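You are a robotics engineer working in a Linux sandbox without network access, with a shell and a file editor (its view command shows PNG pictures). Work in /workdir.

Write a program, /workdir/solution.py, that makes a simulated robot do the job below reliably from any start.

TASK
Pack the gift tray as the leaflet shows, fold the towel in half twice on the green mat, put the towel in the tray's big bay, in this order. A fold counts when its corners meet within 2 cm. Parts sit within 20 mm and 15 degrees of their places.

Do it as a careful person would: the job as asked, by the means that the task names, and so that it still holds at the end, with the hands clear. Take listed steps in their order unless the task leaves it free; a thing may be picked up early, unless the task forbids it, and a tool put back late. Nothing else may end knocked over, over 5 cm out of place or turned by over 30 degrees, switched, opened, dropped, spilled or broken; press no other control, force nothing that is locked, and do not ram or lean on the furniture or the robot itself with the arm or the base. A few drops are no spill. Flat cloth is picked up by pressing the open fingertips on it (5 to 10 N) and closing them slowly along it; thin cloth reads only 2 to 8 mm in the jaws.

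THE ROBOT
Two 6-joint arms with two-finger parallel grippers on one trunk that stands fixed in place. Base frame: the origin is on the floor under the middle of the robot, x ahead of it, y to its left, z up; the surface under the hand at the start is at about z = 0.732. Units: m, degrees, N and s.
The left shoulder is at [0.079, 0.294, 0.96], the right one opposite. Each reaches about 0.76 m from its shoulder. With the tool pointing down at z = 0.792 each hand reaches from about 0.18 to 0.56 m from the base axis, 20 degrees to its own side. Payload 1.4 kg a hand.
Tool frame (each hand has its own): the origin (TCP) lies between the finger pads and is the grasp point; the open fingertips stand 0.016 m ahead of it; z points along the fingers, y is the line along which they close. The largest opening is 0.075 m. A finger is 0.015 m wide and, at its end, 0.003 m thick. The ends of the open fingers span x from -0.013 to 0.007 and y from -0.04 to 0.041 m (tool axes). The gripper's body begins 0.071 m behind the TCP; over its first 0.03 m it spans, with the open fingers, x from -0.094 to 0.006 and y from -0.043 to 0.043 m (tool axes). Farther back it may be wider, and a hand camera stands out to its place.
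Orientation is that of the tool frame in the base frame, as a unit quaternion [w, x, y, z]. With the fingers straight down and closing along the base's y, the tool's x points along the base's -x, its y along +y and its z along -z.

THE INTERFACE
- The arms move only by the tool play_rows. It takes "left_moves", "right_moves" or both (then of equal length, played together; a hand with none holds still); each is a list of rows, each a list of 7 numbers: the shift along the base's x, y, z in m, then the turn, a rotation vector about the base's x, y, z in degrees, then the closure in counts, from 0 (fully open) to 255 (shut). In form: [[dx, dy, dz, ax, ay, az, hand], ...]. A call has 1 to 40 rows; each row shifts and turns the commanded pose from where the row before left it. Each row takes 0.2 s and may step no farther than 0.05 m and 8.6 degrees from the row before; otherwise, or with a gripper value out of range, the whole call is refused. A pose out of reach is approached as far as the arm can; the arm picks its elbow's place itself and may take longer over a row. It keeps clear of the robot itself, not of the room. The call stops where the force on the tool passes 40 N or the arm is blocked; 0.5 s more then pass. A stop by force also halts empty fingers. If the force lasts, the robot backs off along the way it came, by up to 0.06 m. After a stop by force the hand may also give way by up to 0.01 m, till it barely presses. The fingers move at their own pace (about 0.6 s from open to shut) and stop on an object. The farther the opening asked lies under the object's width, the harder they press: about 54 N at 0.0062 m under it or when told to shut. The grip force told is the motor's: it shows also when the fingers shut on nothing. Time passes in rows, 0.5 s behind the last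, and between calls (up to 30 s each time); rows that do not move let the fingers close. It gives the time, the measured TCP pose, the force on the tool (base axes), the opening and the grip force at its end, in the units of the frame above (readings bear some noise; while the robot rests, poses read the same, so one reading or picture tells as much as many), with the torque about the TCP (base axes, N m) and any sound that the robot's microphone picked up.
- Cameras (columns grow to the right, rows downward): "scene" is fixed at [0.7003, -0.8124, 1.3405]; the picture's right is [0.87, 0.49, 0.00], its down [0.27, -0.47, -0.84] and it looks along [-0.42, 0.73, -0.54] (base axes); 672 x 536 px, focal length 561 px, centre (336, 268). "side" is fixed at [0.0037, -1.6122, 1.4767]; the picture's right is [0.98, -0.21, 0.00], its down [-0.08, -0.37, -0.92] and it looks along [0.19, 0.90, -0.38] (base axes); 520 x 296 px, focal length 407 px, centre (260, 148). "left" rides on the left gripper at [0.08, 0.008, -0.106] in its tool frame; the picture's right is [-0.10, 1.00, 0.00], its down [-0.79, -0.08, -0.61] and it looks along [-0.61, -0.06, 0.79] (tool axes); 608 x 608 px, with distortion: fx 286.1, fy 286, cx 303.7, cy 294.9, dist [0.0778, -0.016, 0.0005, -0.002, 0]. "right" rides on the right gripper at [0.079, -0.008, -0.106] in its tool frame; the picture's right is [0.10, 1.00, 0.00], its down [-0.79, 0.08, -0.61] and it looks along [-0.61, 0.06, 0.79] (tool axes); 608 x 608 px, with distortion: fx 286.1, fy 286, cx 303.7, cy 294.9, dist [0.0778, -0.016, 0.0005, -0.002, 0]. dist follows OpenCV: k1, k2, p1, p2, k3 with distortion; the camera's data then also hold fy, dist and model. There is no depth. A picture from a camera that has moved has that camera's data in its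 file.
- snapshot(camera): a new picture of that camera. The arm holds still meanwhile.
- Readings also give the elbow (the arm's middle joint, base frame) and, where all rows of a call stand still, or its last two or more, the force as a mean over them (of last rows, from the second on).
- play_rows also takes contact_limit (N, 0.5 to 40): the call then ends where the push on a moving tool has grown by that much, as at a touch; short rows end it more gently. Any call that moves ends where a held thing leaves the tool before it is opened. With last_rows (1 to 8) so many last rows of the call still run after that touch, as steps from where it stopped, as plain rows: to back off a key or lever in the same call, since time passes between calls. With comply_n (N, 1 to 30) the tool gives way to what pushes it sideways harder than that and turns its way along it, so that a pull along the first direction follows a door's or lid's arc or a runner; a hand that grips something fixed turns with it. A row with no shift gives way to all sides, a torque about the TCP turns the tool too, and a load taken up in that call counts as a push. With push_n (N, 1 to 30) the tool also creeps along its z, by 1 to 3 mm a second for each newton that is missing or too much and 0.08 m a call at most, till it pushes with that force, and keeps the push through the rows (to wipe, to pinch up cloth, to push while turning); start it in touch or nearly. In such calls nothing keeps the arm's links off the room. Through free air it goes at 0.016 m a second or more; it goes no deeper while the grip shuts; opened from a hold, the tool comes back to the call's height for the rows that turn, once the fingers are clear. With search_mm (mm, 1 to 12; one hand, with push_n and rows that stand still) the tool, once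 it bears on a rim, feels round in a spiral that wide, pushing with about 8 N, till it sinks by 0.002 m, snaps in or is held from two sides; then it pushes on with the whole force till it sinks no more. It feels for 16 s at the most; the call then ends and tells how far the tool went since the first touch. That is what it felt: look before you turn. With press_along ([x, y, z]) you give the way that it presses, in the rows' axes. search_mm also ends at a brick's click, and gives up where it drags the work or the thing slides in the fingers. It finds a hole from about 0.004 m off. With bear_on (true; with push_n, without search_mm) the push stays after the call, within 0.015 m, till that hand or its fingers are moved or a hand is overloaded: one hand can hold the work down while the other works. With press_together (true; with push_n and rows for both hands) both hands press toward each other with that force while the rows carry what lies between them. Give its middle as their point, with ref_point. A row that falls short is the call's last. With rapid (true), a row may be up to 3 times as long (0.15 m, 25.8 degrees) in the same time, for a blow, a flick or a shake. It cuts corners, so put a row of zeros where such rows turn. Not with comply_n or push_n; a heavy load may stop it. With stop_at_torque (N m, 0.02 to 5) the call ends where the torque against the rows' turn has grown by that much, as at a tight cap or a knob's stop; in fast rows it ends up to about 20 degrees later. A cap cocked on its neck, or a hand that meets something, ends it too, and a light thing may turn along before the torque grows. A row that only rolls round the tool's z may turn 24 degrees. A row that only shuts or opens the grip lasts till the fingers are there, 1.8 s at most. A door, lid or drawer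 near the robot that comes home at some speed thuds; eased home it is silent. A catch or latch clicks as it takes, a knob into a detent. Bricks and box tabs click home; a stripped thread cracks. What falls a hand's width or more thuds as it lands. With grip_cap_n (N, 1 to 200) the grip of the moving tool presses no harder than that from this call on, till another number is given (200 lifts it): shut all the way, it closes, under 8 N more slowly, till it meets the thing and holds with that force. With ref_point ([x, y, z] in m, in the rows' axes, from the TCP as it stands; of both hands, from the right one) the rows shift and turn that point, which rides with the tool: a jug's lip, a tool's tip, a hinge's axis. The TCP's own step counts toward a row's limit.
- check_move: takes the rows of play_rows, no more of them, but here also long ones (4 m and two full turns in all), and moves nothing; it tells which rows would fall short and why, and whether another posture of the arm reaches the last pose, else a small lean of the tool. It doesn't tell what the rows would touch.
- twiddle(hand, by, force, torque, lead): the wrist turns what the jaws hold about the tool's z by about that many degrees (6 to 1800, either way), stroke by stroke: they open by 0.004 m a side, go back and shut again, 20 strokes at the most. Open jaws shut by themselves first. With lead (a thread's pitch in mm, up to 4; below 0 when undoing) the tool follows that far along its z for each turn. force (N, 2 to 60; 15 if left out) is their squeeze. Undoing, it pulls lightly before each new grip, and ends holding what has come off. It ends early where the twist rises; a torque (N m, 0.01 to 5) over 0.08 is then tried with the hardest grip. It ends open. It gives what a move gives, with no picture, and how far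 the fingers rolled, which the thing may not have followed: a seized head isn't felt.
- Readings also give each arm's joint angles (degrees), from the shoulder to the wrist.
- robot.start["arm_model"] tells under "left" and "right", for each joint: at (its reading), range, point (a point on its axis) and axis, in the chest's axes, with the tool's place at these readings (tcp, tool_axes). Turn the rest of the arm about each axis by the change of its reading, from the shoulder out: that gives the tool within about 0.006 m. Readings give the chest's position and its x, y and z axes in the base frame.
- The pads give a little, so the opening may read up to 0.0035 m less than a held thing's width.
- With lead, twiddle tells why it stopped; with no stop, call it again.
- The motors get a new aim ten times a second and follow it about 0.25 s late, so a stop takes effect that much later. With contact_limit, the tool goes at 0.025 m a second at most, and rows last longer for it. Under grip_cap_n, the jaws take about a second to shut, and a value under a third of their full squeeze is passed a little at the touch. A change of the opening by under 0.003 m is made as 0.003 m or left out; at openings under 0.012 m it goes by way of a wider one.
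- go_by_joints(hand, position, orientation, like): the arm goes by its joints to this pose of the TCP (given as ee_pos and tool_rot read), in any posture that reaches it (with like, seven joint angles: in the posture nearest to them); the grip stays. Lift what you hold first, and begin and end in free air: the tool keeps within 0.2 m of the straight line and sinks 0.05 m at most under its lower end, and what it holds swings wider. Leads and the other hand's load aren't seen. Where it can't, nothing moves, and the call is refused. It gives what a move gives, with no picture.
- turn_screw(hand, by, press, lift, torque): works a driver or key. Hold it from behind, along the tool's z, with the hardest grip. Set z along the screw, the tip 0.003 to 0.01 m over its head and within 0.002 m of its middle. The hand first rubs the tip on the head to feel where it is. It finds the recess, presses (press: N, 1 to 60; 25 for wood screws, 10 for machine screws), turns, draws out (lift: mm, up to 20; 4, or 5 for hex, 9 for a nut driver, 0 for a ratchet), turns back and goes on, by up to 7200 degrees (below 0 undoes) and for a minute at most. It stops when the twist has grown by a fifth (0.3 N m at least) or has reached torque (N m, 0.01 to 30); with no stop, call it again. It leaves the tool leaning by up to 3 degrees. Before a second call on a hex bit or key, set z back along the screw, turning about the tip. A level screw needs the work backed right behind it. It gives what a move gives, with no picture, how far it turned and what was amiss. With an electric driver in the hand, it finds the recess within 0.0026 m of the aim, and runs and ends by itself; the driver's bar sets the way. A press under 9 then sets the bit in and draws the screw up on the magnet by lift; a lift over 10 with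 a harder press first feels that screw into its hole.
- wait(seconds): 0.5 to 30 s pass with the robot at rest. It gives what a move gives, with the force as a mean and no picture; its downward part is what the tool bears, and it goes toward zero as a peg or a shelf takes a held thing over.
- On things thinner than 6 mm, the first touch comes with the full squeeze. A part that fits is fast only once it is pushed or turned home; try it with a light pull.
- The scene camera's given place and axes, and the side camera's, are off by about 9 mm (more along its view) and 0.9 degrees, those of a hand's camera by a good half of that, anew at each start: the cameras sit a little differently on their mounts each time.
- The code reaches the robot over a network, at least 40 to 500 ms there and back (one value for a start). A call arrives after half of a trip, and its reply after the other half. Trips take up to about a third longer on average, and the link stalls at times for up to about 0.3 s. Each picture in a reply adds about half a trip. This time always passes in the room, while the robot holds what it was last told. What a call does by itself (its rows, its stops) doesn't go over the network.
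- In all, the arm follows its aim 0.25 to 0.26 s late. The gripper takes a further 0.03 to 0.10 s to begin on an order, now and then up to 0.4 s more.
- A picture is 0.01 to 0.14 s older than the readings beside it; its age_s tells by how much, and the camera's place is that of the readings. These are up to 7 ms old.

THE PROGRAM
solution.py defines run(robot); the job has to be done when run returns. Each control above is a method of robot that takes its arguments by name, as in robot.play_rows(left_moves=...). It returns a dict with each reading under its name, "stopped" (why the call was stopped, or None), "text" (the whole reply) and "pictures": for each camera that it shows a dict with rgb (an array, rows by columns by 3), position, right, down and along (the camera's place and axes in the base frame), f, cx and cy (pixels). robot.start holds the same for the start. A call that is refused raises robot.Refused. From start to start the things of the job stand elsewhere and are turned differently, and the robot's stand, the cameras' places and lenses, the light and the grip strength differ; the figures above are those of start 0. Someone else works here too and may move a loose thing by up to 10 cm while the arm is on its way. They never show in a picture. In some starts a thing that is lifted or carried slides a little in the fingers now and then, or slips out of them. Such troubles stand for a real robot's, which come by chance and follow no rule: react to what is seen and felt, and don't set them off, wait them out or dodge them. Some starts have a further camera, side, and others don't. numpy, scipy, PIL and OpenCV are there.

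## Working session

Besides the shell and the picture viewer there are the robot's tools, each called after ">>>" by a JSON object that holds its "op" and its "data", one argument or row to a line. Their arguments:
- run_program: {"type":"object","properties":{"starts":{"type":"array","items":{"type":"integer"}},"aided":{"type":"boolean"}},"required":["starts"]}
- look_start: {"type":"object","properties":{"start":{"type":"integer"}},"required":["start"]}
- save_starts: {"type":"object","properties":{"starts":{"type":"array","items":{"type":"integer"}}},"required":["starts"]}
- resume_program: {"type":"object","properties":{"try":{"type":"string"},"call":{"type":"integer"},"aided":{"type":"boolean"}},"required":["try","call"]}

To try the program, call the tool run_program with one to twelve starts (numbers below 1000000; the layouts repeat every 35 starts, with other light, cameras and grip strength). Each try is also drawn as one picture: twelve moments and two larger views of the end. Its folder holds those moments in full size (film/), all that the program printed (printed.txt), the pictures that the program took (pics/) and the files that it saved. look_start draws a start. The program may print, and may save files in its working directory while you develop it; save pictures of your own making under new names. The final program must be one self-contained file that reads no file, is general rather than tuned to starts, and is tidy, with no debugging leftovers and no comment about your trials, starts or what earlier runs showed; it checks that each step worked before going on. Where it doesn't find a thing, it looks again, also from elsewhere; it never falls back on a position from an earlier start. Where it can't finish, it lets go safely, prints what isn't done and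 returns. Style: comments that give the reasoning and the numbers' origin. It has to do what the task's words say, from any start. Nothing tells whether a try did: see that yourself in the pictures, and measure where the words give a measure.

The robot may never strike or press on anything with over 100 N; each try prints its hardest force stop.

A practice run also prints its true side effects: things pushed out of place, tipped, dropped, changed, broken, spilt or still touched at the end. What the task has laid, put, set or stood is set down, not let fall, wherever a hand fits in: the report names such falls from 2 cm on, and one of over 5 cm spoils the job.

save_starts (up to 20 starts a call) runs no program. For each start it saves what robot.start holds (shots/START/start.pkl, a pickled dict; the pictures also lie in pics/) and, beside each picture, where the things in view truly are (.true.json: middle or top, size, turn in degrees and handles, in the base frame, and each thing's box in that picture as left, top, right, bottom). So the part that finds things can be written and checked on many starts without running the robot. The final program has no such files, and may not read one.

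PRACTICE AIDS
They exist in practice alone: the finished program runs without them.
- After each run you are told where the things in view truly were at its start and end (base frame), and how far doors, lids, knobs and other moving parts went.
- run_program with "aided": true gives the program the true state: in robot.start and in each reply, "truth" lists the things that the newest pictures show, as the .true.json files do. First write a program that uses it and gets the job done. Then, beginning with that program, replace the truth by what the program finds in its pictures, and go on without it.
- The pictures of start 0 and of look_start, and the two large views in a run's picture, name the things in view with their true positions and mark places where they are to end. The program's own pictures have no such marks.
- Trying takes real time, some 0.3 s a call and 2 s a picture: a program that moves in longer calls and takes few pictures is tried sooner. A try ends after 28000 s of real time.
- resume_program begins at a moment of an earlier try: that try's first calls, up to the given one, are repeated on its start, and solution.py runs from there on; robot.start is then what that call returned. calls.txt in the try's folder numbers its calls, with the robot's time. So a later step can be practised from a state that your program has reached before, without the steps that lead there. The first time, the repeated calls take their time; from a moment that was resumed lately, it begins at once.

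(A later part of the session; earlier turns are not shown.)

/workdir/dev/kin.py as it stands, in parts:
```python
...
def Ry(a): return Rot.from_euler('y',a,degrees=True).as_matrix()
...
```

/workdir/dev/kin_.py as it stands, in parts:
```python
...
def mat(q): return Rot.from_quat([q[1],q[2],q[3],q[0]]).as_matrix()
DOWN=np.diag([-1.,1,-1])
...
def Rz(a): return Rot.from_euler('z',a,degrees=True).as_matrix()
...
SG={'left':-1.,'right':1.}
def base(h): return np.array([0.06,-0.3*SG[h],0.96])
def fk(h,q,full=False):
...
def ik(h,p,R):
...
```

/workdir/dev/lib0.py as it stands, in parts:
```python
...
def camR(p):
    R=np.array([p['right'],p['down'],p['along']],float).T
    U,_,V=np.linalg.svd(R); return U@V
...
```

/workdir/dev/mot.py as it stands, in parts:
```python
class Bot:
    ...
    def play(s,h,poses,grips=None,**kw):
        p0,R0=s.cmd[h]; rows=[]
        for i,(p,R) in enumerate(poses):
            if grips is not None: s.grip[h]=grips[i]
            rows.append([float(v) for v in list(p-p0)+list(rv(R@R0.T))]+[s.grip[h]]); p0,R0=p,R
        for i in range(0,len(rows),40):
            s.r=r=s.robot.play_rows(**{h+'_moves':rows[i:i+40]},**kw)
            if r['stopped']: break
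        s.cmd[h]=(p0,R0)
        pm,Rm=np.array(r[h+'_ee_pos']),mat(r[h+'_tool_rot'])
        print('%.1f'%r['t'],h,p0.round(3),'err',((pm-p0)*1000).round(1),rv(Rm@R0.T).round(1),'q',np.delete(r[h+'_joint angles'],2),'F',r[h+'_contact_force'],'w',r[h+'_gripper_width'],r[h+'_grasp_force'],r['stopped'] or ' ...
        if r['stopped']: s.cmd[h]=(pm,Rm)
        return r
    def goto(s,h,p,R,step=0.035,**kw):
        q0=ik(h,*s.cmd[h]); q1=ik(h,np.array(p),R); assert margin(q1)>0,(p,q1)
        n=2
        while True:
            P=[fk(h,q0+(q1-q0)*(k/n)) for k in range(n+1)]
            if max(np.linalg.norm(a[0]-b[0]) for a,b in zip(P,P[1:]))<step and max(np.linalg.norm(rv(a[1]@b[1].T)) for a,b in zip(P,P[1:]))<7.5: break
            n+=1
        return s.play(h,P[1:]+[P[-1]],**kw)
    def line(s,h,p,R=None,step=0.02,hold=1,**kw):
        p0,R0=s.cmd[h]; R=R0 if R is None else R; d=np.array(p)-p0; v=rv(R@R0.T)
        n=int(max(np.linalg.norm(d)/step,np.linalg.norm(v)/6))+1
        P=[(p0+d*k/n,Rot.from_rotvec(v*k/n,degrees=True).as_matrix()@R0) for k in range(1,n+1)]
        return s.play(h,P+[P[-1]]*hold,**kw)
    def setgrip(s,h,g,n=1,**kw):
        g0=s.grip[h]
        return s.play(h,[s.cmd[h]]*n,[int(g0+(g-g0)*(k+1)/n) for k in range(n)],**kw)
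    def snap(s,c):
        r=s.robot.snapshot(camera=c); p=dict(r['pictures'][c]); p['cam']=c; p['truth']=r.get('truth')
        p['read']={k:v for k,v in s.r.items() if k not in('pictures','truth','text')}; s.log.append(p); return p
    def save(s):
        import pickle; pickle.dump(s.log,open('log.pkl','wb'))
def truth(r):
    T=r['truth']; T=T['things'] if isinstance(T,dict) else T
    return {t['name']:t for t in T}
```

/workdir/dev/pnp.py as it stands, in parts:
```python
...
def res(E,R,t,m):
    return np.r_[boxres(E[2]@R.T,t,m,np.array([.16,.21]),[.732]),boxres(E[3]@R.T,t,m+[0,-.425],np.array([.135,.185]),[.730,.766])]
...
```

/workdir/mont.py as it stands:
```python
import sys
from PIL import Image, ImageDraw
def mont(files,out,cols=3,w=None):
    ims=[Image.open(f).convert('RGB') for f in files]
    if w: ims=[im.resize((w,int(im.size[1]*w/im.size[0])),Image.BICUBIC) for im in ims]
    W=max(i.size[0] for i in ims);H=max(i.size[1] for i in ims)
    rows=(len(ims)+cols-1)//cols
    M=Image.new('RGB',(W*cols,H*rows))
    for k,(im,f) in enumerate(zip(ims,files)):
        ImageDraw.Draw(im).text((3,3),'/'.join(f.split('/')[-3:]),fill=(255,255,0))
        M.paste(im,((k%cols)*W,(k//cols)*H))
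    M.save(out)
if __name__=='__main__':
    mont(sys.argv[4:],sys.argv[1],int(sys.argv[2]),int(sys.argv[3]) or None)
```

View /workdir/pics/m.png

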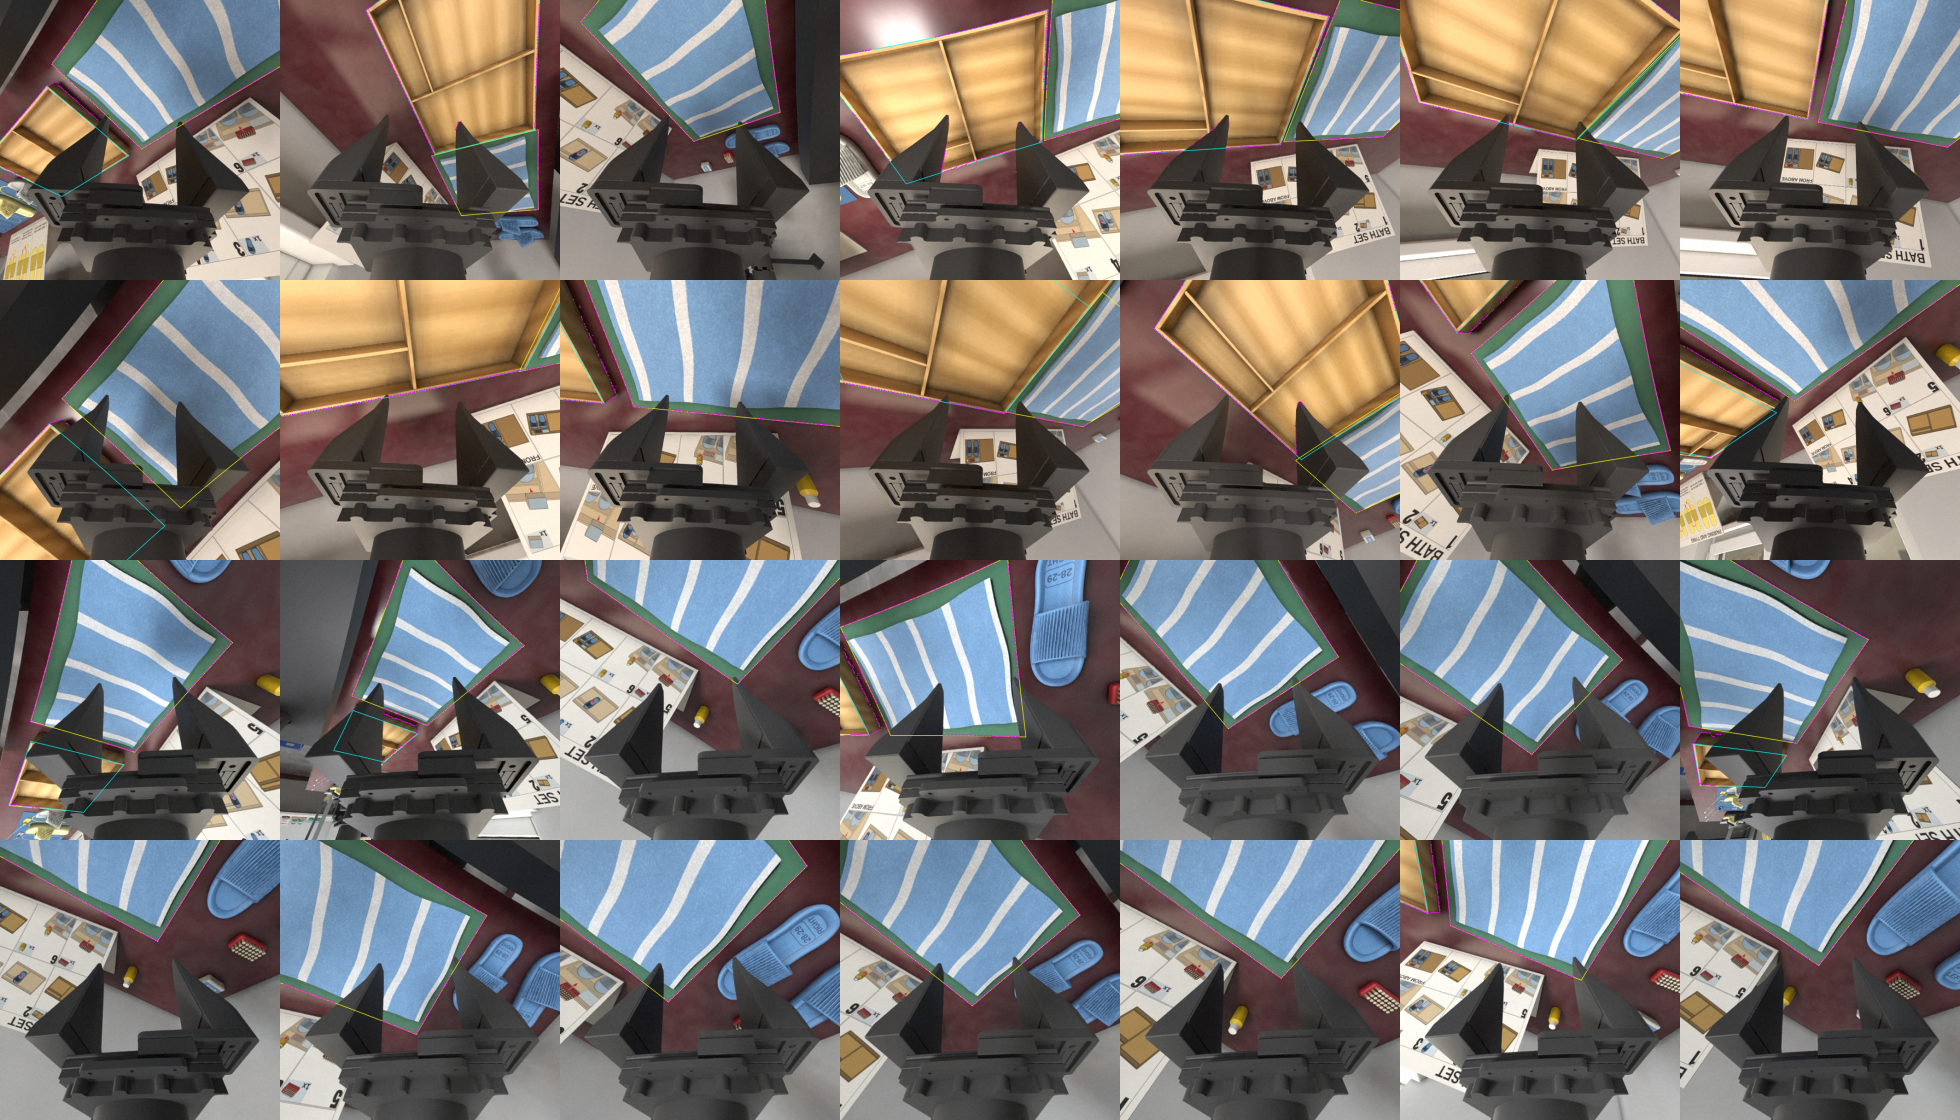

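```bash
cd /workdir/dev; cat > fitm.py <<'E'
from pnp import *
np.set_printoptions(linewidth=200,suppress=True)
def torque(h,q):
    p,R,sh,el,wr,W,R4=fk(h,q,True); R1=Rz(SG[h]*q[0]); n=R1[:,1]
    ms=[(1.2,(sh+el)/2),(0.5,el),(0.6,(el+wr)/2),(0.4,wr),(0.4,W),(0.7,W+R@[0.01,0,0.07])]
    g=np.array([0,0,-9.81])
    T=lambda o,a,k:sum(np.cross(c-o,m*g)@a for m,c in ms[k:])
    return np.array([0,T(sh,n,0),T(el,n,2),T(wr,n,4),T(W,R4[:,0]*SG[h],5),T(W,R[:,2]*SG[h],5)])
def model(x,p,mode):
    h=p['cam']; q=np.delete(p['read'][h+'_joint angles'],2)
    p0,R0=np.array(p['read'][h+'_ee_pos']),mat(p['read'][h+'_tool_rot']); q=ik(h,p0,R0)
    Rm=R0.T@camR(p); tm=R0.T@(np.array(p['position'])-p0)
    dq=x[:6].copy()
    if mode>=1: dq+=x[12:18]*p['tq']
    if mode>=2: dq+=x[18:24]*p['dir']
    pt,Rt=fk(h,q+dq)
    if mode>=3:
        B=Rot.from_rotvec(x[24:27],degrees=True).as_matrix(); pt=base(h)+B@(pt-base(h))+x[27:30]*1e-3; Rt=B@Rt
    return Rt@Rot.from_rotvec(x[6:9],degrees=True).as_matrix()@Rm, pt+Rt@(tm+x[9:12]*1e-3)
pri=np.r_[[3]*6,[1]*3,[10]*3,[2]*6,[1]*6,[1]*3,[10]*3]
for s,m in ((0,(.345,-.065)),(6,(.395,-.015)),(3,(.345,.135))):
  A=pickle.load(open(f'cal{s}.pkl','rb')); m=np.array(m)
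  for h in SG:
    L=[p for p in A if p['cam']==h]; last=None
    for p in L:
        q=np.delete(p['read'][h+'_joint angles'],2); p['tq']=torque(h,q); p['dir']=np.sign(q-last) if last is not None else np.zeros(6); last=q
    L=L[1:]
    x=np.zeros(30)
    for mode in (0,1,2,3):
        def f(x): return np.r_[np.concatenate([res(p['E'],*model(x,p,mode),m)[::4] for p in L]),x/pri]
        for sc in ((10,3,1) if mode==0 else (1,)): x=least_squares(f,x,loss='cauchy',f_scale=sc,max_nfev=25).x
        r=abs(f(x)[:-30]); print(s,h,mode,np.percentile(r,[50,80]).round(2),x[:[12,18,24,30][mode]].round(1))
E
time python3 fitm.py
```

```text
0 left 0 [0.61 1.69] [ 0.   0.7  0.4 -2.2 -0.2 -0.4 -0.1  0.   0.3 -1.4  3.  -3.3]
0 left 1 [0.5  1.39] [ 0.1 -2.2  2.8 -2.4 -0.1 -0.  -0.2  0.2  0.5 -2.4  2.6  1.6  0.   0.1 -0.3  1.2  0.8  5.8]
0 left 2 [0.47 1.02] [ 0.1 -3.   4.3 -3.  -0.1  0.3 -0.1  0.4  0.7 -3.1  3.1  0.7  0.   0.2 -0.4  1.8  0.8  7.4 -0.  -0.1 -0.   0.1 -0.   0. ]
0 left 3 [0.25 0.65] [  0.1   2.2   0.7  -2.5  -0.1  -0.2  -0.    0.3   0.3  -2.9   3.4   2.1   0.   -0.   -0.3   1.6   0.3  -0.8  -0.1  -0.1  -0.    0.   -0.    0.1   0.   -1.1  -0.  -12.1   3.    5.6]
0 right 0 [2.16 5.41] [   0.8    3.    -3.7    3.7    1.8   78.7    1.     2.3  -78.8 -120.1  -98.5   -7. ]
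0 right 1 [1.   3.65] [   1.4    3.    -5.2   -0.1    2.6   71.    -0.7   -0.3  -70.8  -98.1 -105.5  -11.9   -0.    -0.2    1.4   -2.7   -5.7    7.8]
0 right 2 [0.72 3.02] [   1.5    3.7   -3.3   -0.9    2.7   71.6   -0.5   -0.4  -71.2  -97.9 -104.8  -20.1    0.    -0.1    1.1   -2.6   -5.7   -0.2   -0.3   -0.1   -0.2   -0.    -0.     0. ]
0 right 3 [0.25 0.7 ] [   0.5    0.3    0.2    2.1    1.8   60.     0.3    0.1  -60.7  -74.  -102.8   -4.    -0.     0.     0.     0.5    1.1   -1.4   -0.1   -0.1   -0.1   -0.1   -0.1   -0.1    0.2   -1.1    0.1    8.9
    1.2   -5.2]
6 left 0 [0.82 1.84] [-0.3  1.2 -1.3  0.5 -0.7  0.3 -0.3  0.4  0.3 -1.1  2.1 -3.6]
6 left 1 [0.44 1.08] [-0.4  0.2 -0.6  0.3 -0.7  0.1 -0.3  0.3  0.2 -0.1  1.  -0.1  0.   0.  -0.   0.8  0.1  8.8]
6 left 2 [0.3  0.84] [-0.4  0.3 -0.4  0.1 -0.7 -0.2 -0.2  0.4 -0.1 -0.5  0.7 -1.7 -0.   0.  -0.   0.8  0.3  6.7 -0.1 -0.   0.   0.   0.  -0. ]
6 left 3 [0.28 0.68] [-0.3  1.  -0.6  0.  -0.8 -0.1 -0.1  0.5  0.1 -1.4  1.9 -0.   0.   0.   0.   0.9  1.   4.4 -0.1  0.  -0.  -0.  -0.  -0.1 -0.  -0.7  0.  -1.8  0.9 -0.1]
6 right 0 [0.7  1.99] [-0.   0.   0.6 -2.7  0.9 -0.5 -0.6  0.3 -0.6 -3.   1.3 -9.5]
6 right 1 [0.6  1.62] [ 0.3 -2.1  1.9 -2.7  1.1 -0.2 -0.6  0.2 -0.6 -0.4 -0.1 -4.4 -0.   0.1 -0.1  0.3  2.8  0.5]
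6 right 2 [0.48 1.13] [ 0.3 -2.1  3.5 -3.7  0.9 -0.7 -0.5  0.  -0.2 -0.9 -0.  -8.6 -0.   0.1 -0.3  0.4  0.6  7.4  0.1  0.   0.   0.1 -0.1  0. ]
6 right 3 [0.26 0.65] [ 0.2 -0.3 -0.5 -3.1  1.1 -0.8 -0.8 -0.1 -0.1 -2.3 -3.  -5.3 -0.   0.   0.3  0.4  0.1  5.2 -0.1  0.  -0.  -0.  -0.1 -0.  -0.  -0.5  0.  -9.2  2.8  0.4]
3 left 0 [0.75 1.68] [-1.   0.7  0.3 -1.  -1.9 -0.3  0.1 -0.3 -0.1 -0.3 -7.7 -0.7]
3 left 1 [0.5  1.39] [-1.1  0.1  1.1 -0.5 -1.9 -0.1  0.1 -0.   0.1 -0.9 -8.   1.1 -0.   0.  -0.3  1.   0.5  1.1]
3 left 2 [0.31 0.84] [-1.1 -0.3 -0.2 -0.4 -2.  -0.1 -0.1 -0.1  0.2 -0.3 -8.1  1.2 -0.   0.1  0.   0.4  0.   4.2 -0.  -0.   0.  -0.1 -0.1 -0. ]
3 left 3 [0.23 0.51] [-0.6  0.9 -1.4  0.2 -2.   0.1  0.5 -0.2  0.1 -0.6 -6.2  3.9 -0.   0.1  0.   0.8  1.2  0.9 -0.1 -0.1  0.  -0.1 -0.1 -0.   0.2 -0.8  0.1 -4.3  2.  -0.9]
3 right 0 [1.03 4.57] [  0.1   1.6  -0.4  -0.3   2.2  37.3   0.7   0.  -36.5 -24.4 -79.  -12.1]
3 right 1 [0.81 3.43] [  -0.5    4.2   -4.6   -0.9    1.9   60.9    0.9   -1.2  -60.5  -61.5 -113.2  -19.3    0.    -0.1    0.9   -1.2   -4.9    1.8]
3 right 2 [0.56 2.48] [  -0.3    3.2   -4.7    0.6    1.9   82.5    0.3   -0.8  -82.  -112.  -125.2  -10.5    0.    -0.1    0.8   -0.1   -2.6   -1.5   -0.2    0.1   -0.    -0.1   -0.2   -0.2]
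3 right 3 [0.3  1.41] [   0.5    1.5   -0.5    0.6    2.1   72.6    0.1   -0.   -71.4  -93.  -121.2   -2.7   -0.     0.     0.1    0.9    2.4   -3.7   -0.1   -0.1   -0.    -0.    -0.    -0.     0.2   -1.6    0.1    2.
    1.6    1.7]
real	0m33.626s
user	1m3.613s
sys	0m0.040s
```

```bash
cd /workdir/dev; cat > fitm.py <<'E'
import os; os.environ['OMP_NUM_THREADS']='1'
from pnp import *
import kin
np.set_printoptions(linewidth=220,suppress=True)
def torque(h,q):
    p,R,sh,el,wr,W,R4=fk(h,q,True); R1=Rz(SG[h]*q[0]); n=R1[:,1]
    ms=[(1.2,(sh+el)/2),(0.5,el),(0.6,(el+wr)/2),(0.4,wr),(0.4,W),(0.7,W+R@[0.01,0,0.07])]
    g=np.array([0,0,-9.81])
    T=lambda o,a,k:sum(np.cross(c-o,m*g)@a for m,c in ms[k:])
    return np.array([0,T(sh,n,0),T(el,n,2),T(wr,n,4),T(W,R4[:,0]*SG[h],5),T(W,R[:,2]*SG[h],5)])
G=dict(off=[2]*6,mr=[.6]*3,mt=[4,4,8],sag=[0,.2,.3,1,1,1],back=[.15]*6,brot=[.7]*3,btr=[4]*3,gain=[.02]*6,link=[3]*4,sgn=[.3]*6,sin=[1]*6,cos=[1]*6,tr=[1]*3,tt=[4]*3,s2=[.3]*6,c2=[.3]*6,foc=[.01],lrot=[.4]*9)
def feats(p):
    """linear map from parameters to (rotvec deg, shift mm) of the camera in base axes"""
    h=p['cam']; q=p['q']; pc=np.array(p['position']); pp,R,sh,el,wr,W,R4=fk(h,q,True); s=SG[h]; R1=Rz(s*q[0]); n=R1[:,1]
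    tw=lambda a,o:np.r_[a,np.cross(a,pc-o)*1000*np.pi/180]; sl=lambda a:np.r_[0,0,0,a]
    J=np.array([tw(np.array([0,0,s]),base(h)),tw(n,sh),tw(n,el),tw(n,wr),tw(R4[:,0]*s,W),tw(R[:,2]*s,W)]).T
    I=np.eye(3); qm=np.array([0,25,90,60,90,0]); u=lambda v:v/np.linalg.norm(v); a=np.radians(q)
    return dict(off=J,mr=np.array([tw(v,pc) for v in R.T]).T,mt=np.array([sl(v) for v in R.T]).T,sag=J*p['tq'],back=J*p['dir'],
      brot=np.array([tw(v,base(h)) for v in I]).T,btr=np.array([sl(v) for v in I]).T,gain=J*(q-qm),link=np.array([sl(R1[:,0]),sl(u(el-sh)),sl(u(wr-el)),sl(u(W-wr))]).T,
      sgn=J*np.tanh(p['tq']/.05),sin=J*np.sin(a),cos=J*np.cos(a),s2=J*np.sin(2*a),c2=J*np.cos(2*a),
      lrot=np.array([tw(v,o) for o,RR in((sh,R1@Ry(q[1])),(el,R1@Ry(q[1]+q[2])),(wr,R4)) for v in RR.T]).T,J=J)
def apply(p,d): return Rot.from_rotvec(d[:3],degrees=True).as_matrix()@camR(p),np.array(p['position'])+d[3:]*1e-3
def lin(p,d,m,sc):
    r=res(p['E'],*apply(p,d),m); Jm=np.array([(res(p['E'],*apply(p,d+e*1e-3),m)-r)/1e-3 for e in np.eye(6)]).T
    w=1/(1+(r/sc)**2)**2/0.3**2/15
    H=Jm.T@(Jm*w[:,None]); return H,H@d-Jm.T@(w*r)
def solve(L,keys,noise):
    P=np.concatenate([G[k] for k in keys]); A=np.eye(len(P)); b=np.zeros(len(P)); ev=0
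    for p in L:
        F=np.hstack([p['F'][k] for k in keys])*P; J=p['F']['J']; N=J@J.T*noise**2+np.diag([.02]*3+[.2]*3)**2; p['N']=N; p['FF']=F
        M=np.linalg.inv(np.eye(6)+p['H']@N); H=M@p['H']; g=M@p['g']; A+=F.T@H@F; b+=F.T@g
        ev+=.5*np.linalg.slogdet(M)[1]+.5*p['g']@N@g-.5*p['g']@np.linalg.solve(p['H']+1e-9*np.eye(6),p['g'])
    x=np.linalg.solve(A,b); ev+=.5*b@x-.5*np.linalg.slogdet(A)[1]
    for p in L: d=p['FF']@x; p['d0']=d; p['d']=d+p['N']@np.linalg.solve(np.eye(6)+p['H']@p['N'],p['g']-p['H']@d)
    return x*P,ev
D=[]
for s,m in ((0,(.345,-.065)),(6,(.395,-.015)),(3,(.345,.135))):
  A=pickle.load(open(f'cal{s}.pkl','rb')); m=np.array(m)
  for h in SG:
    L=[p for p in A if p['cam']==h]; last=None
    for p in L:
        q=p['q']=np.delete(p['read'][h+'_joint angles'],2); p['tq']=torque(h,q); p['dir']=np.sign(q-last) if last is not None else np.zeros(6); last=q; p['F']=feats(p); p['d']=np.zeros(6)
    L=L[1:]
    for sc in (30,20,10,6,4,3,2,1.5,1,1):
        for p in L: p['H'],p['g']=lin(p,p['d'],m,sc)
        solve(L,['off','mr','mt','sag','back','brot','btr'],.1)
    D.append(L)
if __name__=='__main__':
  base_=['off','mr','mt']
  def score(keys): return max((sum(solve(L,keys,n)[1] for L in D),n) for n in (.02,.035,.05,.08,.12,.2))
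  while True:
    sc=sorted([(score(base_+[k]),k) for k in G if k in D[0][0]['F'] and k not in base_],reverse=True)
    print(base_,score(base_),[(k,round(s[0]),s[1]) for s,k in sc])
    if sc[0][0][0]<score(base_)[0]+1: break
    base_.append(sc[0][1])
  for L in D:
    x,_=solve(L,base_,score(base_)[1]); i=0; o=''
    for k in base_: o+=k+str(x[i:i+len(G[k])].round(2 if max(G[k])<.5 else 1)); i+=len(G[k])
    print(o)
E
time python3 fitm.py
```

```text
['off', 'mr', 'mt'] (np.float64(-1252.412778215978), 0.2) [('btr', -1141, 0.2), ('brot', -1199, 0.2), ('link', -1210, 0.2), ('sag', -1224, 0.2), ('s2', -1224, 0.2), ('sin', -1224, 0.2), ('gain', -1231, 0.2), ('c2', -1239, 0.2), ('back', -1242, 0.2), ('cos', -1242, 0.2), ('sgn', -1244, 0.2), ('lrot', -1251, 0.2)]
['off', 'mr', 'mt', 'btr'] (np.float64(-1141.4080575591342), 0.2) [('brot', -1063, 0.12), ('sag', -1124, 0.12), ('link', -1126, 0.2), ('s2', -1139, 0.2), ('sgn', -1139, 0.2), ('c2', -1141, 0.2), ('cos', -1145, 0.2), ('lrot', -1147, 0.2), ('sin', -1149, 0.2), ('back', -1151, 0.2), ('gain', -1159, 0.2)]
['off', 'mr', 'mt', 'btr', 'brot'] (np.float64(-1062.7146291772528), 0.12) [('sag', -1018, 0.08), ('link', -1042, 0.12), ('back', -1043, 0.08), ('sgn', -1048, 0.12), ('cos', -1054, 0.08), ('c2', -1057, 0.12), ('s2', -1057, 0.12), ('lrot', -1065, 0.12), ('sin', -1070, 0.12), ('gain', -1072, 0.08)]
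['off', 'mr', 'mt', 'btr', 'brot', 'sag'] (np.float64(-1017.5138168635801), 0.08) [('back', -978, 0.05), ('link', -1015, 0.08), ('s2', -1024, 0.08), ('lrot', -1025, 0.08), ('sgn', -1025, 0.08), ('c2', -1026, 0.08), ('cos', -1033, 0.08), ('sin', -1038, 0.08), ('gain', -1048, 0.08)]
['off', 'mr', 'mt', 'btr', 'brot', 'sag', 'back'] (np.float64(-977.7184036662242), 0.05) [('link', -973, 0.05), ('sgn', -989, 0.05), ('lrot', -991, 0.05), ('s2', -995, 0.05), ('c2', -997, 0.05), ('cos', -1002, 0.05), ('sin', -1007, 0.05), ('gain', -1018, 0.05)]
['off', 'mr', 'mt', 'btr', 'brot', 'sag', 'back', 'link'] (np.float64(-973.4222026596503), 0.05) [('sgn', -984, 0.05), ('lrot', -990, 0.035), ('s2', -991, 0.05), ('c2', -994, 0.05), ('cos', -999, 0.05), ('sin', -1004, 0.05), ('gain', -1013, 0.05)]
off[-0.1  0.3  0.9 -2.7 -0.3 -0.7]mr[-0.2  0.3 -0. ]mt[-2.9  1.9  2.5]btr[-7.9  0.8  1.6]brot[ 0.2 -0.6  0. ]sag[ 0.   0.  -0.1  1.1  0.9  0.2]back[-0.12 -0.02  0.01  0.03 -0.04 -0.03]link[-1.8 -0.2 -0.5 -1.6]
off[ 0.5  0.4  0.5  1.5  1.8 -0.9]mr[0.3 0.3 0. ]mt[-3.2 -2.3 -3.3]btr[10.   0.6 -1.8]brot[ 0.3 -1.1  0.1]sag[ 0.   0.   0.1  0.6  0.9 -0.1]back[-0.12 -0.06 -0.07 -0.09 -0.06 -0.08]link[-0.9 -0.5  1.6 -0.8]
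off[-0.3  0.8 -0.8 -0.1 -0.7 -0.3]mr[-0.1  0.8 -0. ]mt[-2.7  1.4  1.4]btr[-3.6  0.2  0.8]brot[ 0.1 -0.9  0. ]sag[ 0.   0.   0.   0.9  1.7 -0.6]back[-0.13 -0.07 -0.02  0.01 -0.04 -0.05]link[-0.7 -0.1  0.3 -1.3]
off[ 0.2 -1.1  0.5 -3.1  1.  -0.9]mr[-0.8  0.1  0. ]mt[-3.7 -2.5 -4.5]btr[-11.1   2.   -0.5]brot[-0.1 -0.8  0. ]sag[0.  0.1 0.1 0.6 0.8 0.7]back[-0.07 -0.07 -0.05 -0.02 -0.06 -0.03]link[0.8 0.4 1.1 0.1]
off[-0.5  0.1 -1.  -0.4 -2.   0.3]mr[0.5 0.  0.2]mt[-2.4 -5.5  1.8]btr[-3.   1.5 -1.8]brot[ 0.2 -0.7  0.1]sag[0.  0.1 0.2 0.4 0.9 0. ]back[-0.16 -0.03  0.01 -0.09 -0.06 -0.01]link[-0.8 -0.7  0.5 -0.9]
off[ 0.5  0.8 -0.7 -0.2  2.1  1. ]mr[0.1 0.  0.3]mt[ 7.1 -4.1 -9.2]btr[ 5.8  2.7 -2.8]brot[-0.2 -1.3  0.1]sag[ 0.   0.1  0.3 -0.1  1.1 -0.2]back[-0.09 -0.28 -0.05  0.03 -0.    0.06]link[-4.4  2.8 -2.2  0.5]
real	0m2.919s
user	0m2.790s
sys	0m0.093s
```

```bash
cd /workdir; sed -i "s/^        print('%.1f'%r\['t'\]/        out('%.1f'%r['t']/" dev/mot.py; cat >> dev/mot.py <<'E'
def out(*a):
    with open('out.txt','a') as f: print(*a,file=f)
E
cat > dev/e2.py <<'E'
import time
def run(robot):
    b=Bot(robot); T=truth(robot.start); m=np.array(T['green mat']['top'])
    b.goto('left',[0.33,0.33,0.95],DOWN)
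    b.goto('right',[0.33,-0.13,0.79],Rz(80)@Ry(15)@DOWN)
    for g in (0,85,170,255,0):
        b.setgrip('right',g); b.snap('right')
    # look at the right hand with the left one
    b.goto('right',[0.36,-0.08,0.83],DOWN)
    b.goto('left',[0.38,0.12,0.84],Rz(-90)@Ry(-35)@DOWN); b.snap('left'); b.snap('scene')
    b.goto('right',[0.36,-0.12,0.83],Rz(90)@DOWN); b.snap('left'); b.snap('scene')
    b.goto('right',[0.36,-0.12,0.83],Rz(-80)@DOWN); b.snap('left'); b.snap('scene')
    b.goto('left',[0.33,0.33,0.95],DOWN)
    t=time.time()
    b.goto('right',[0.43,-0.2,0.78],Ry(-15)@DOWN)
    b.setgrip('right',85)
    b.line('right',[0.43,-0.2,0.735],contact_limit=5); b.snap('right')
    b.setgrip('right',85,n=5,push_n=7); b.snap('right')
    b.setgrip('right',255,n=10,push_n=7); b.setgrip('right',255); b.snap('right')
    p=np.array(b.r['right_ee_pos'])
    b.line('right',p+[0,0,0.04]); b.snap('right'); 
    b.line('right',p+[0,0.05,0.1]); b.snap('right'); out(b.snap('scene')['truth'])
    out(time.time()-t)
    b.save()
E
cat dev/kin_.py dev/mot.py dev/e2.py > solution.py
```

```text
(no output)
```

>>> {"op": "run_program", "data": {
  "starts": [0],
  "aided": true
}}

```text
start 0: the program ran to its end; ended at 46 s after 37 calls; force stops 0; side effects: bath towel is still touched; picture: runs/006_start0/film.png
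truly, at the start (base frame, m): blue left-foot slide middle [0.274, 0.331, 0.761], turned 97.0 degrees; blue right-foot slide middle [0.293, 0.206, 0.761], turned -92.0 degrees; soap bar middle [0.548, 0.342, 0.743], turned 80.0 degrees; nail brush middle [0.415, 0.308, 0.743], turned -90.0 degrees; bubble bath middle [0.653, 0.123, 0.766], turned -3.0 degrees; towel middle [0.345, -0.064, 0.735], its own corners [[0.22, -0.267, 0.735], [0.482, -0.251, 0.736], [0.464, 0.131, 0.735], [0.202, 0.115, 0.735]], 100% lying open; green mat top [0.345, -0.065, 0.732], turned -90.0 degrees; tray's big bay top [0.345, -0.4, 0.735], turned -90.0 degrees; leaflet middle [0.66, -0.153, 0.863], turned -82.0 degrees; gift tray middle [0.345, -0.49, 0.748], turned -90.0 degrees
truly, at the end (base frame, m): blue left-foot slide middle [0.274, 0.331, 0.761], turned 97.0 degrees; blue right-foot slide middle [0.293, 0.206, 0.761], turned -92.0 degrees; soap bar middle [0.548, 0.342, 0.743], turned 80.0 degrees; nail brush middle [0.415, 0.308, 0.743], turned -90.0 degrees; bubble bath middle [0.653, 0.123, 0.766], turned -3.0 degrees; towel middle [0.357, -0.06, 0.748], its own corners [[0.298, -0.259, 0.735], [0.483, -0.168, 0.776], [0.471, 0.112, 0.735], [0.21, 0.108, 0.735]], 83% lying open; green mat top [0.345, -0.065, 0.732], turned -90.0 degrees; tray's big bay top [0.345, -0.4, 0.735], turned -90.0 degrees; leaflet middle [0.66, -0.153, 0.863], turned -82.0 degrees; gift tray middle [0.345, -0.49, 0.748], turned -90.0 degrees
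```

```bash
cd /workdir; tail -11 runs/006_start0/out.txt | cut -c1-200; python3 mont.py pics/m.png 4 500 $(ls runs/006_start0/pics/*.png | grep -v 000_)
```

```text
30.1 left [0.33 0.33 0.95] err [-1.2 -1.3 -2.7] [-0.3  0.2 -0.3] q [ -5.4   9.8 101.4  69.   89.6  -5.8] F [-4.1, -1.1, -3.0] w 0.075 0.1 
33.1 right [ 0.43 -0.2   0.78] err [-1.4  1.   0.6] [ 0.2 -0.1 -0.1] q [ 15.3  33.3 108.7  23.5  93.8  14.9] F [-1.3, -0.3, -0.3] w 0.075 0.1 
34.1 right [ 0.43 -0.2   0.78] err [-0.9  0.7  0.4] [ 0.2 -0.1 -0.1] q [ 15.2  33.4 108.6  23.5  93.8  14.9] F [-6.0, -1.8, 0.9] w 0.0499 0.0 
36.2 right [ 0.43  -0.2    0.735] err [ 2.6  1.3 20.3] [ 0.2 -0.2 -0.1] q [ 15.1  37.4 109.   18.9  93.8  14.9] F [-0.5, 0.2, 0.4] w 0.0499 0.0 stopped in row 3 (right hand): the force on the tool cha
38.0 right [ 0.433 -0.199  0.755] err [ 0.5 -0.4 -2.4] [0.1 0.1 0.2] q [ 15.   37.9 108.8  18.6  93.5  14.4] F [-5.0, -1.3, 7.1] w 0.0499 0.0 
41.5 right [ 0.433 -0.199  0.755] err [ 5.2  3.8 -3.4] [0.9 0.1 0.5] q [ 15.1  38.7 107.5  18.8  92.7  14.5] F [-4.2, 0.1, 8.8] w 0.0043 53.7 
42.3 right [ 0.433 -0.199  0.755] err [ 5.2  3.8 -3.4] [0.9 0.1 0.5] q [ 15.1  38.7 107.5  18.8  92.7  14.5] F [-4.4, -0.1, 10.3] w 0.0043 54.4 
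43.6 right [ 0.438 -0.195  0.792] err [ -3.   -0.2 -26.7] [0.3 1.6 0.3] q [ 15.3  37.5 105.8  23.5  93.   14.7] F [-0.6, -0.3, -1.8] w 0.0043 53.8 
45.3 right [ 0.438 -0.145  0.852] err [  2.    0.7 -22.9] [0.1 1.  0.2] q [22.1 33.7 95.  38.1 95.  21.4] F [0.0, 0.3, -1.5] w 0.0043 53.6 
[{'name': 'blue left-foot slide', 'centre': [0.274, 0.331, 0.761], 'size': [0.075, 0.189, 0.062], 'yaw': 97.0, 'tilt': 0, 'foot_top_z': [0.73, 0.792]}, {'name': 'blue right-foot slide', 'centre': [0.2
35.42284965515137
```

View /workdir/pics/m.png

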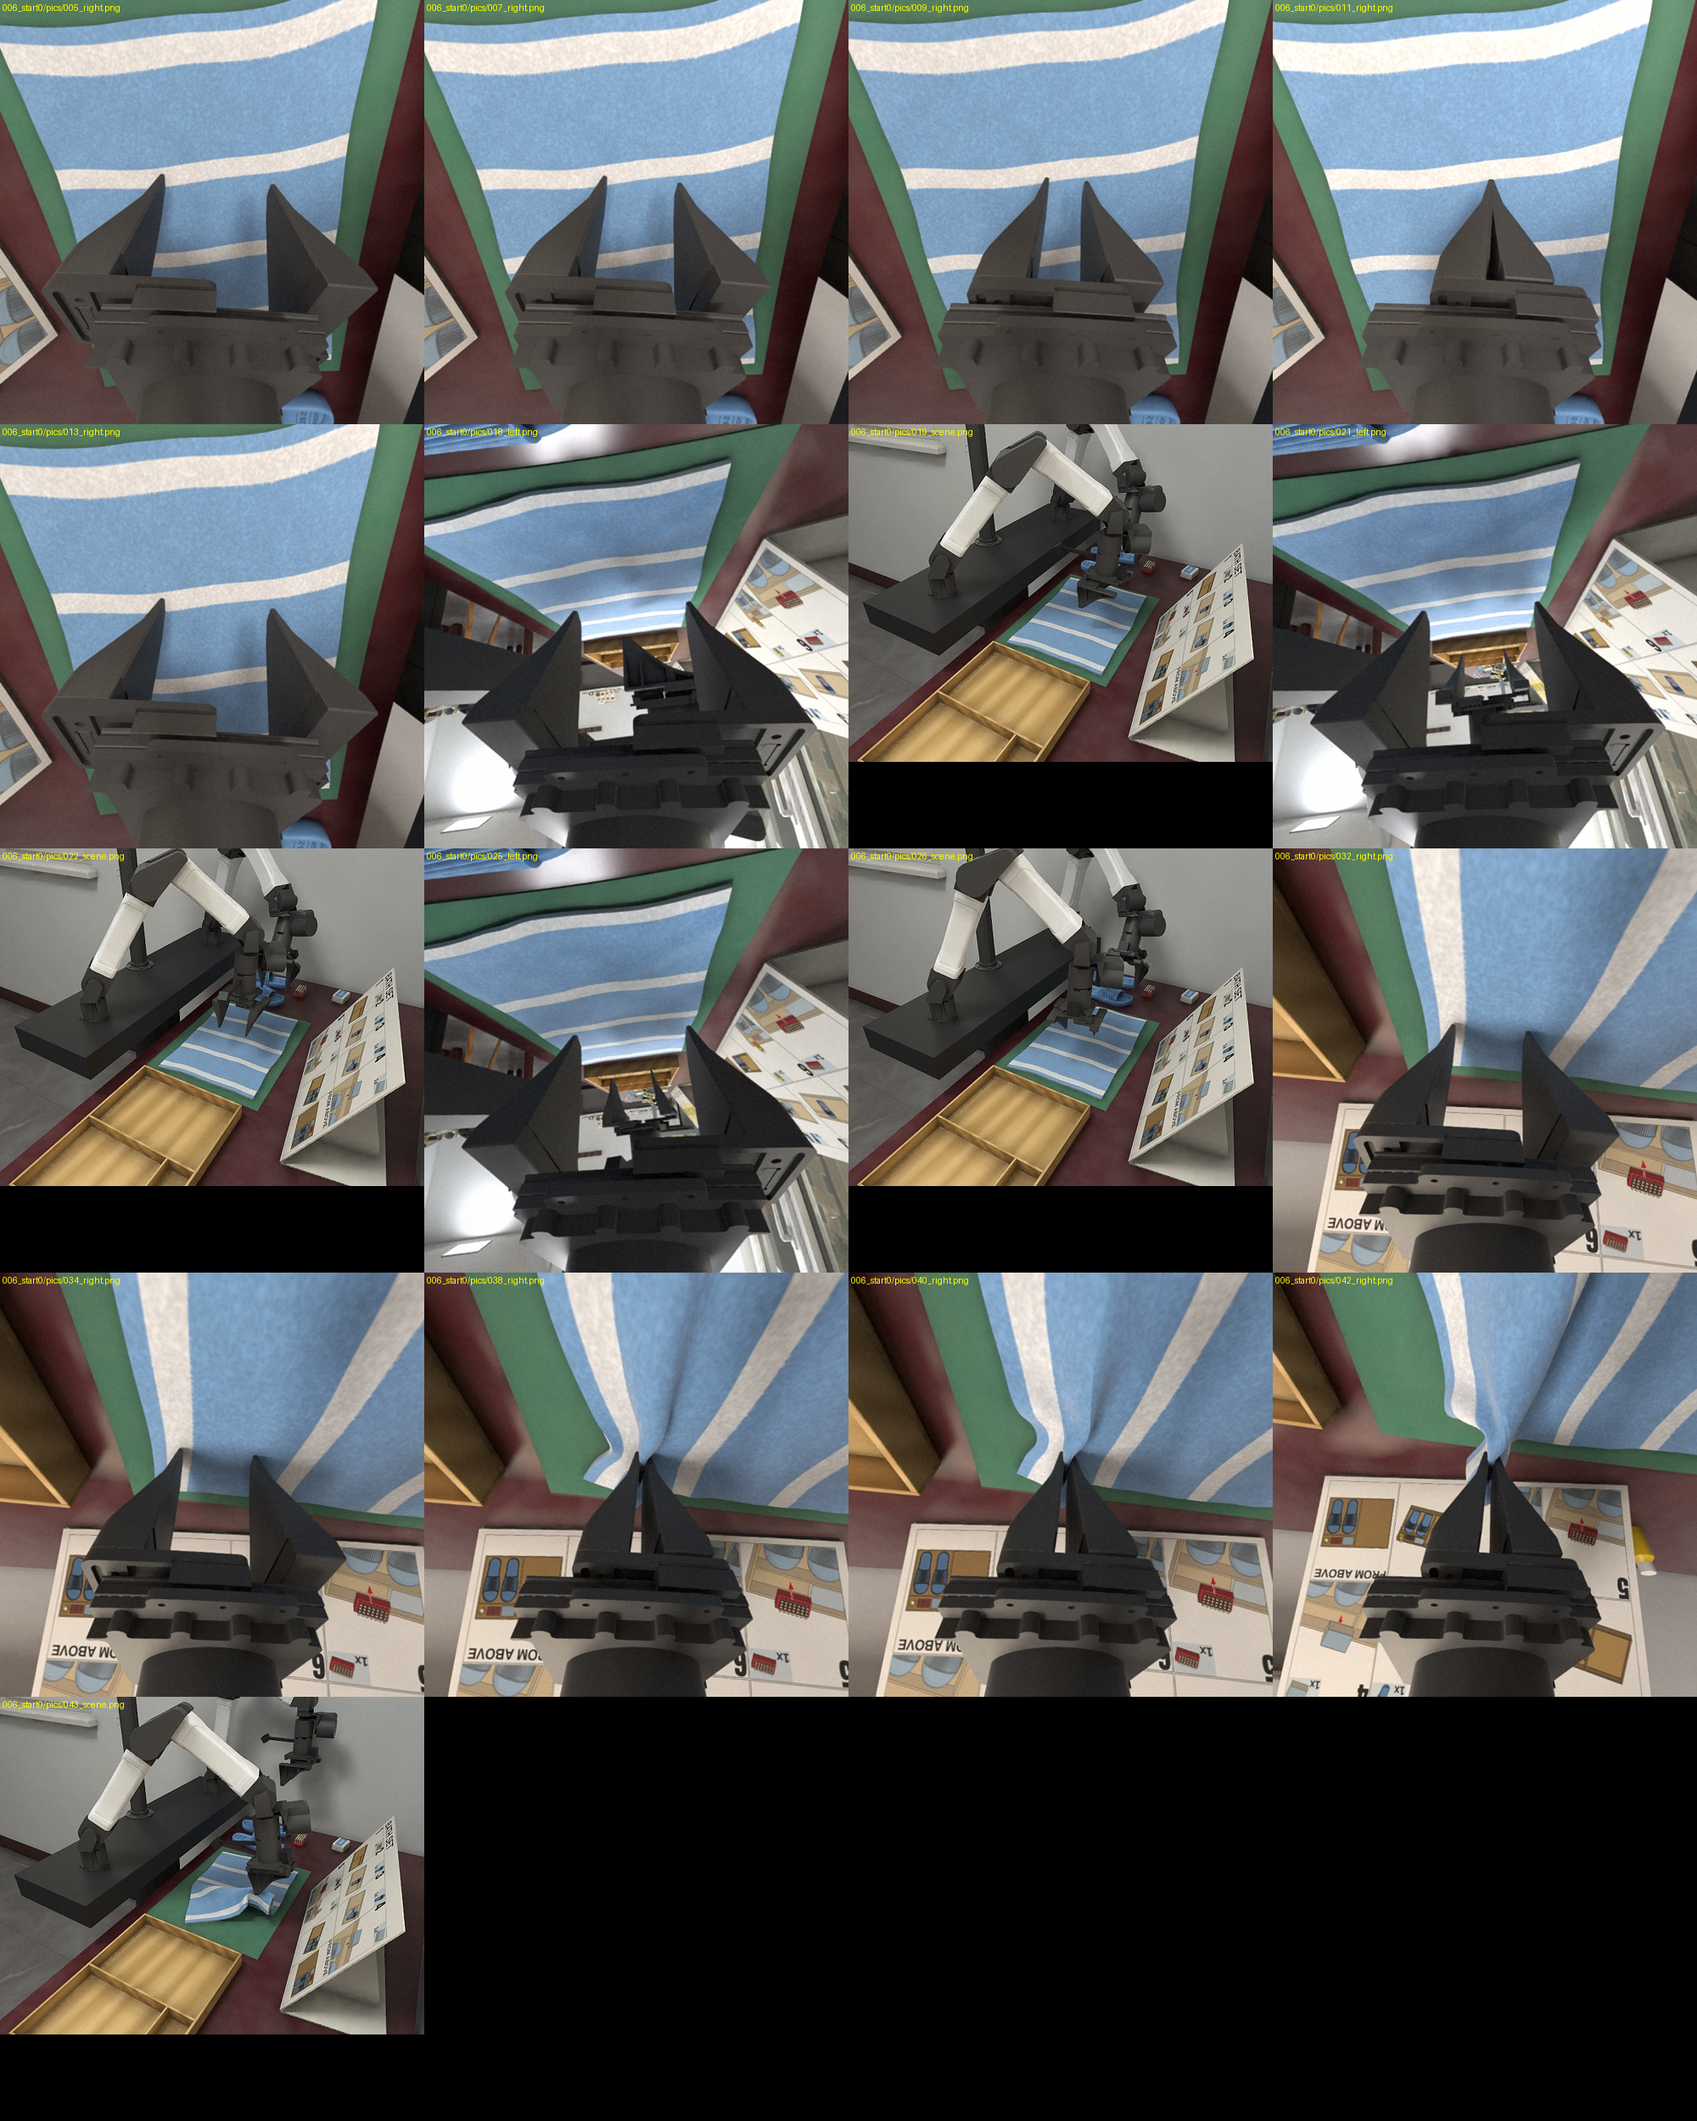

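```bash
cd /workdir
python3 - <<'E'
import pickle,cv2,numpy as np
L=pickle.load(open('runs/006_start0/log.pkl','rb'))
g=lambda im:(255*(im/255.)**0.6).astype(np.uint8)
a=cv2.resize(g(L[0]['rgb'][230:480,40:570]),None,fx=2.5,fy=2.5,interpolation=cv2.INTER_CUBIC)
b=cv2.resize(g(L[5]['rgb'][290:440,240:416]),(662,564),interpolation=cv2.INTER_CUBIC)
c=cv2.resize(g(L[6]['rgb'][130:300,330:530]),(663,564),interpolation=cv2.INTER_CUBIC)
cv2.imwrite('pics/m.png',np.vstack([a,np.hstack([b,c])])[:,:,::-1])
E
```

```text
(no output)
```

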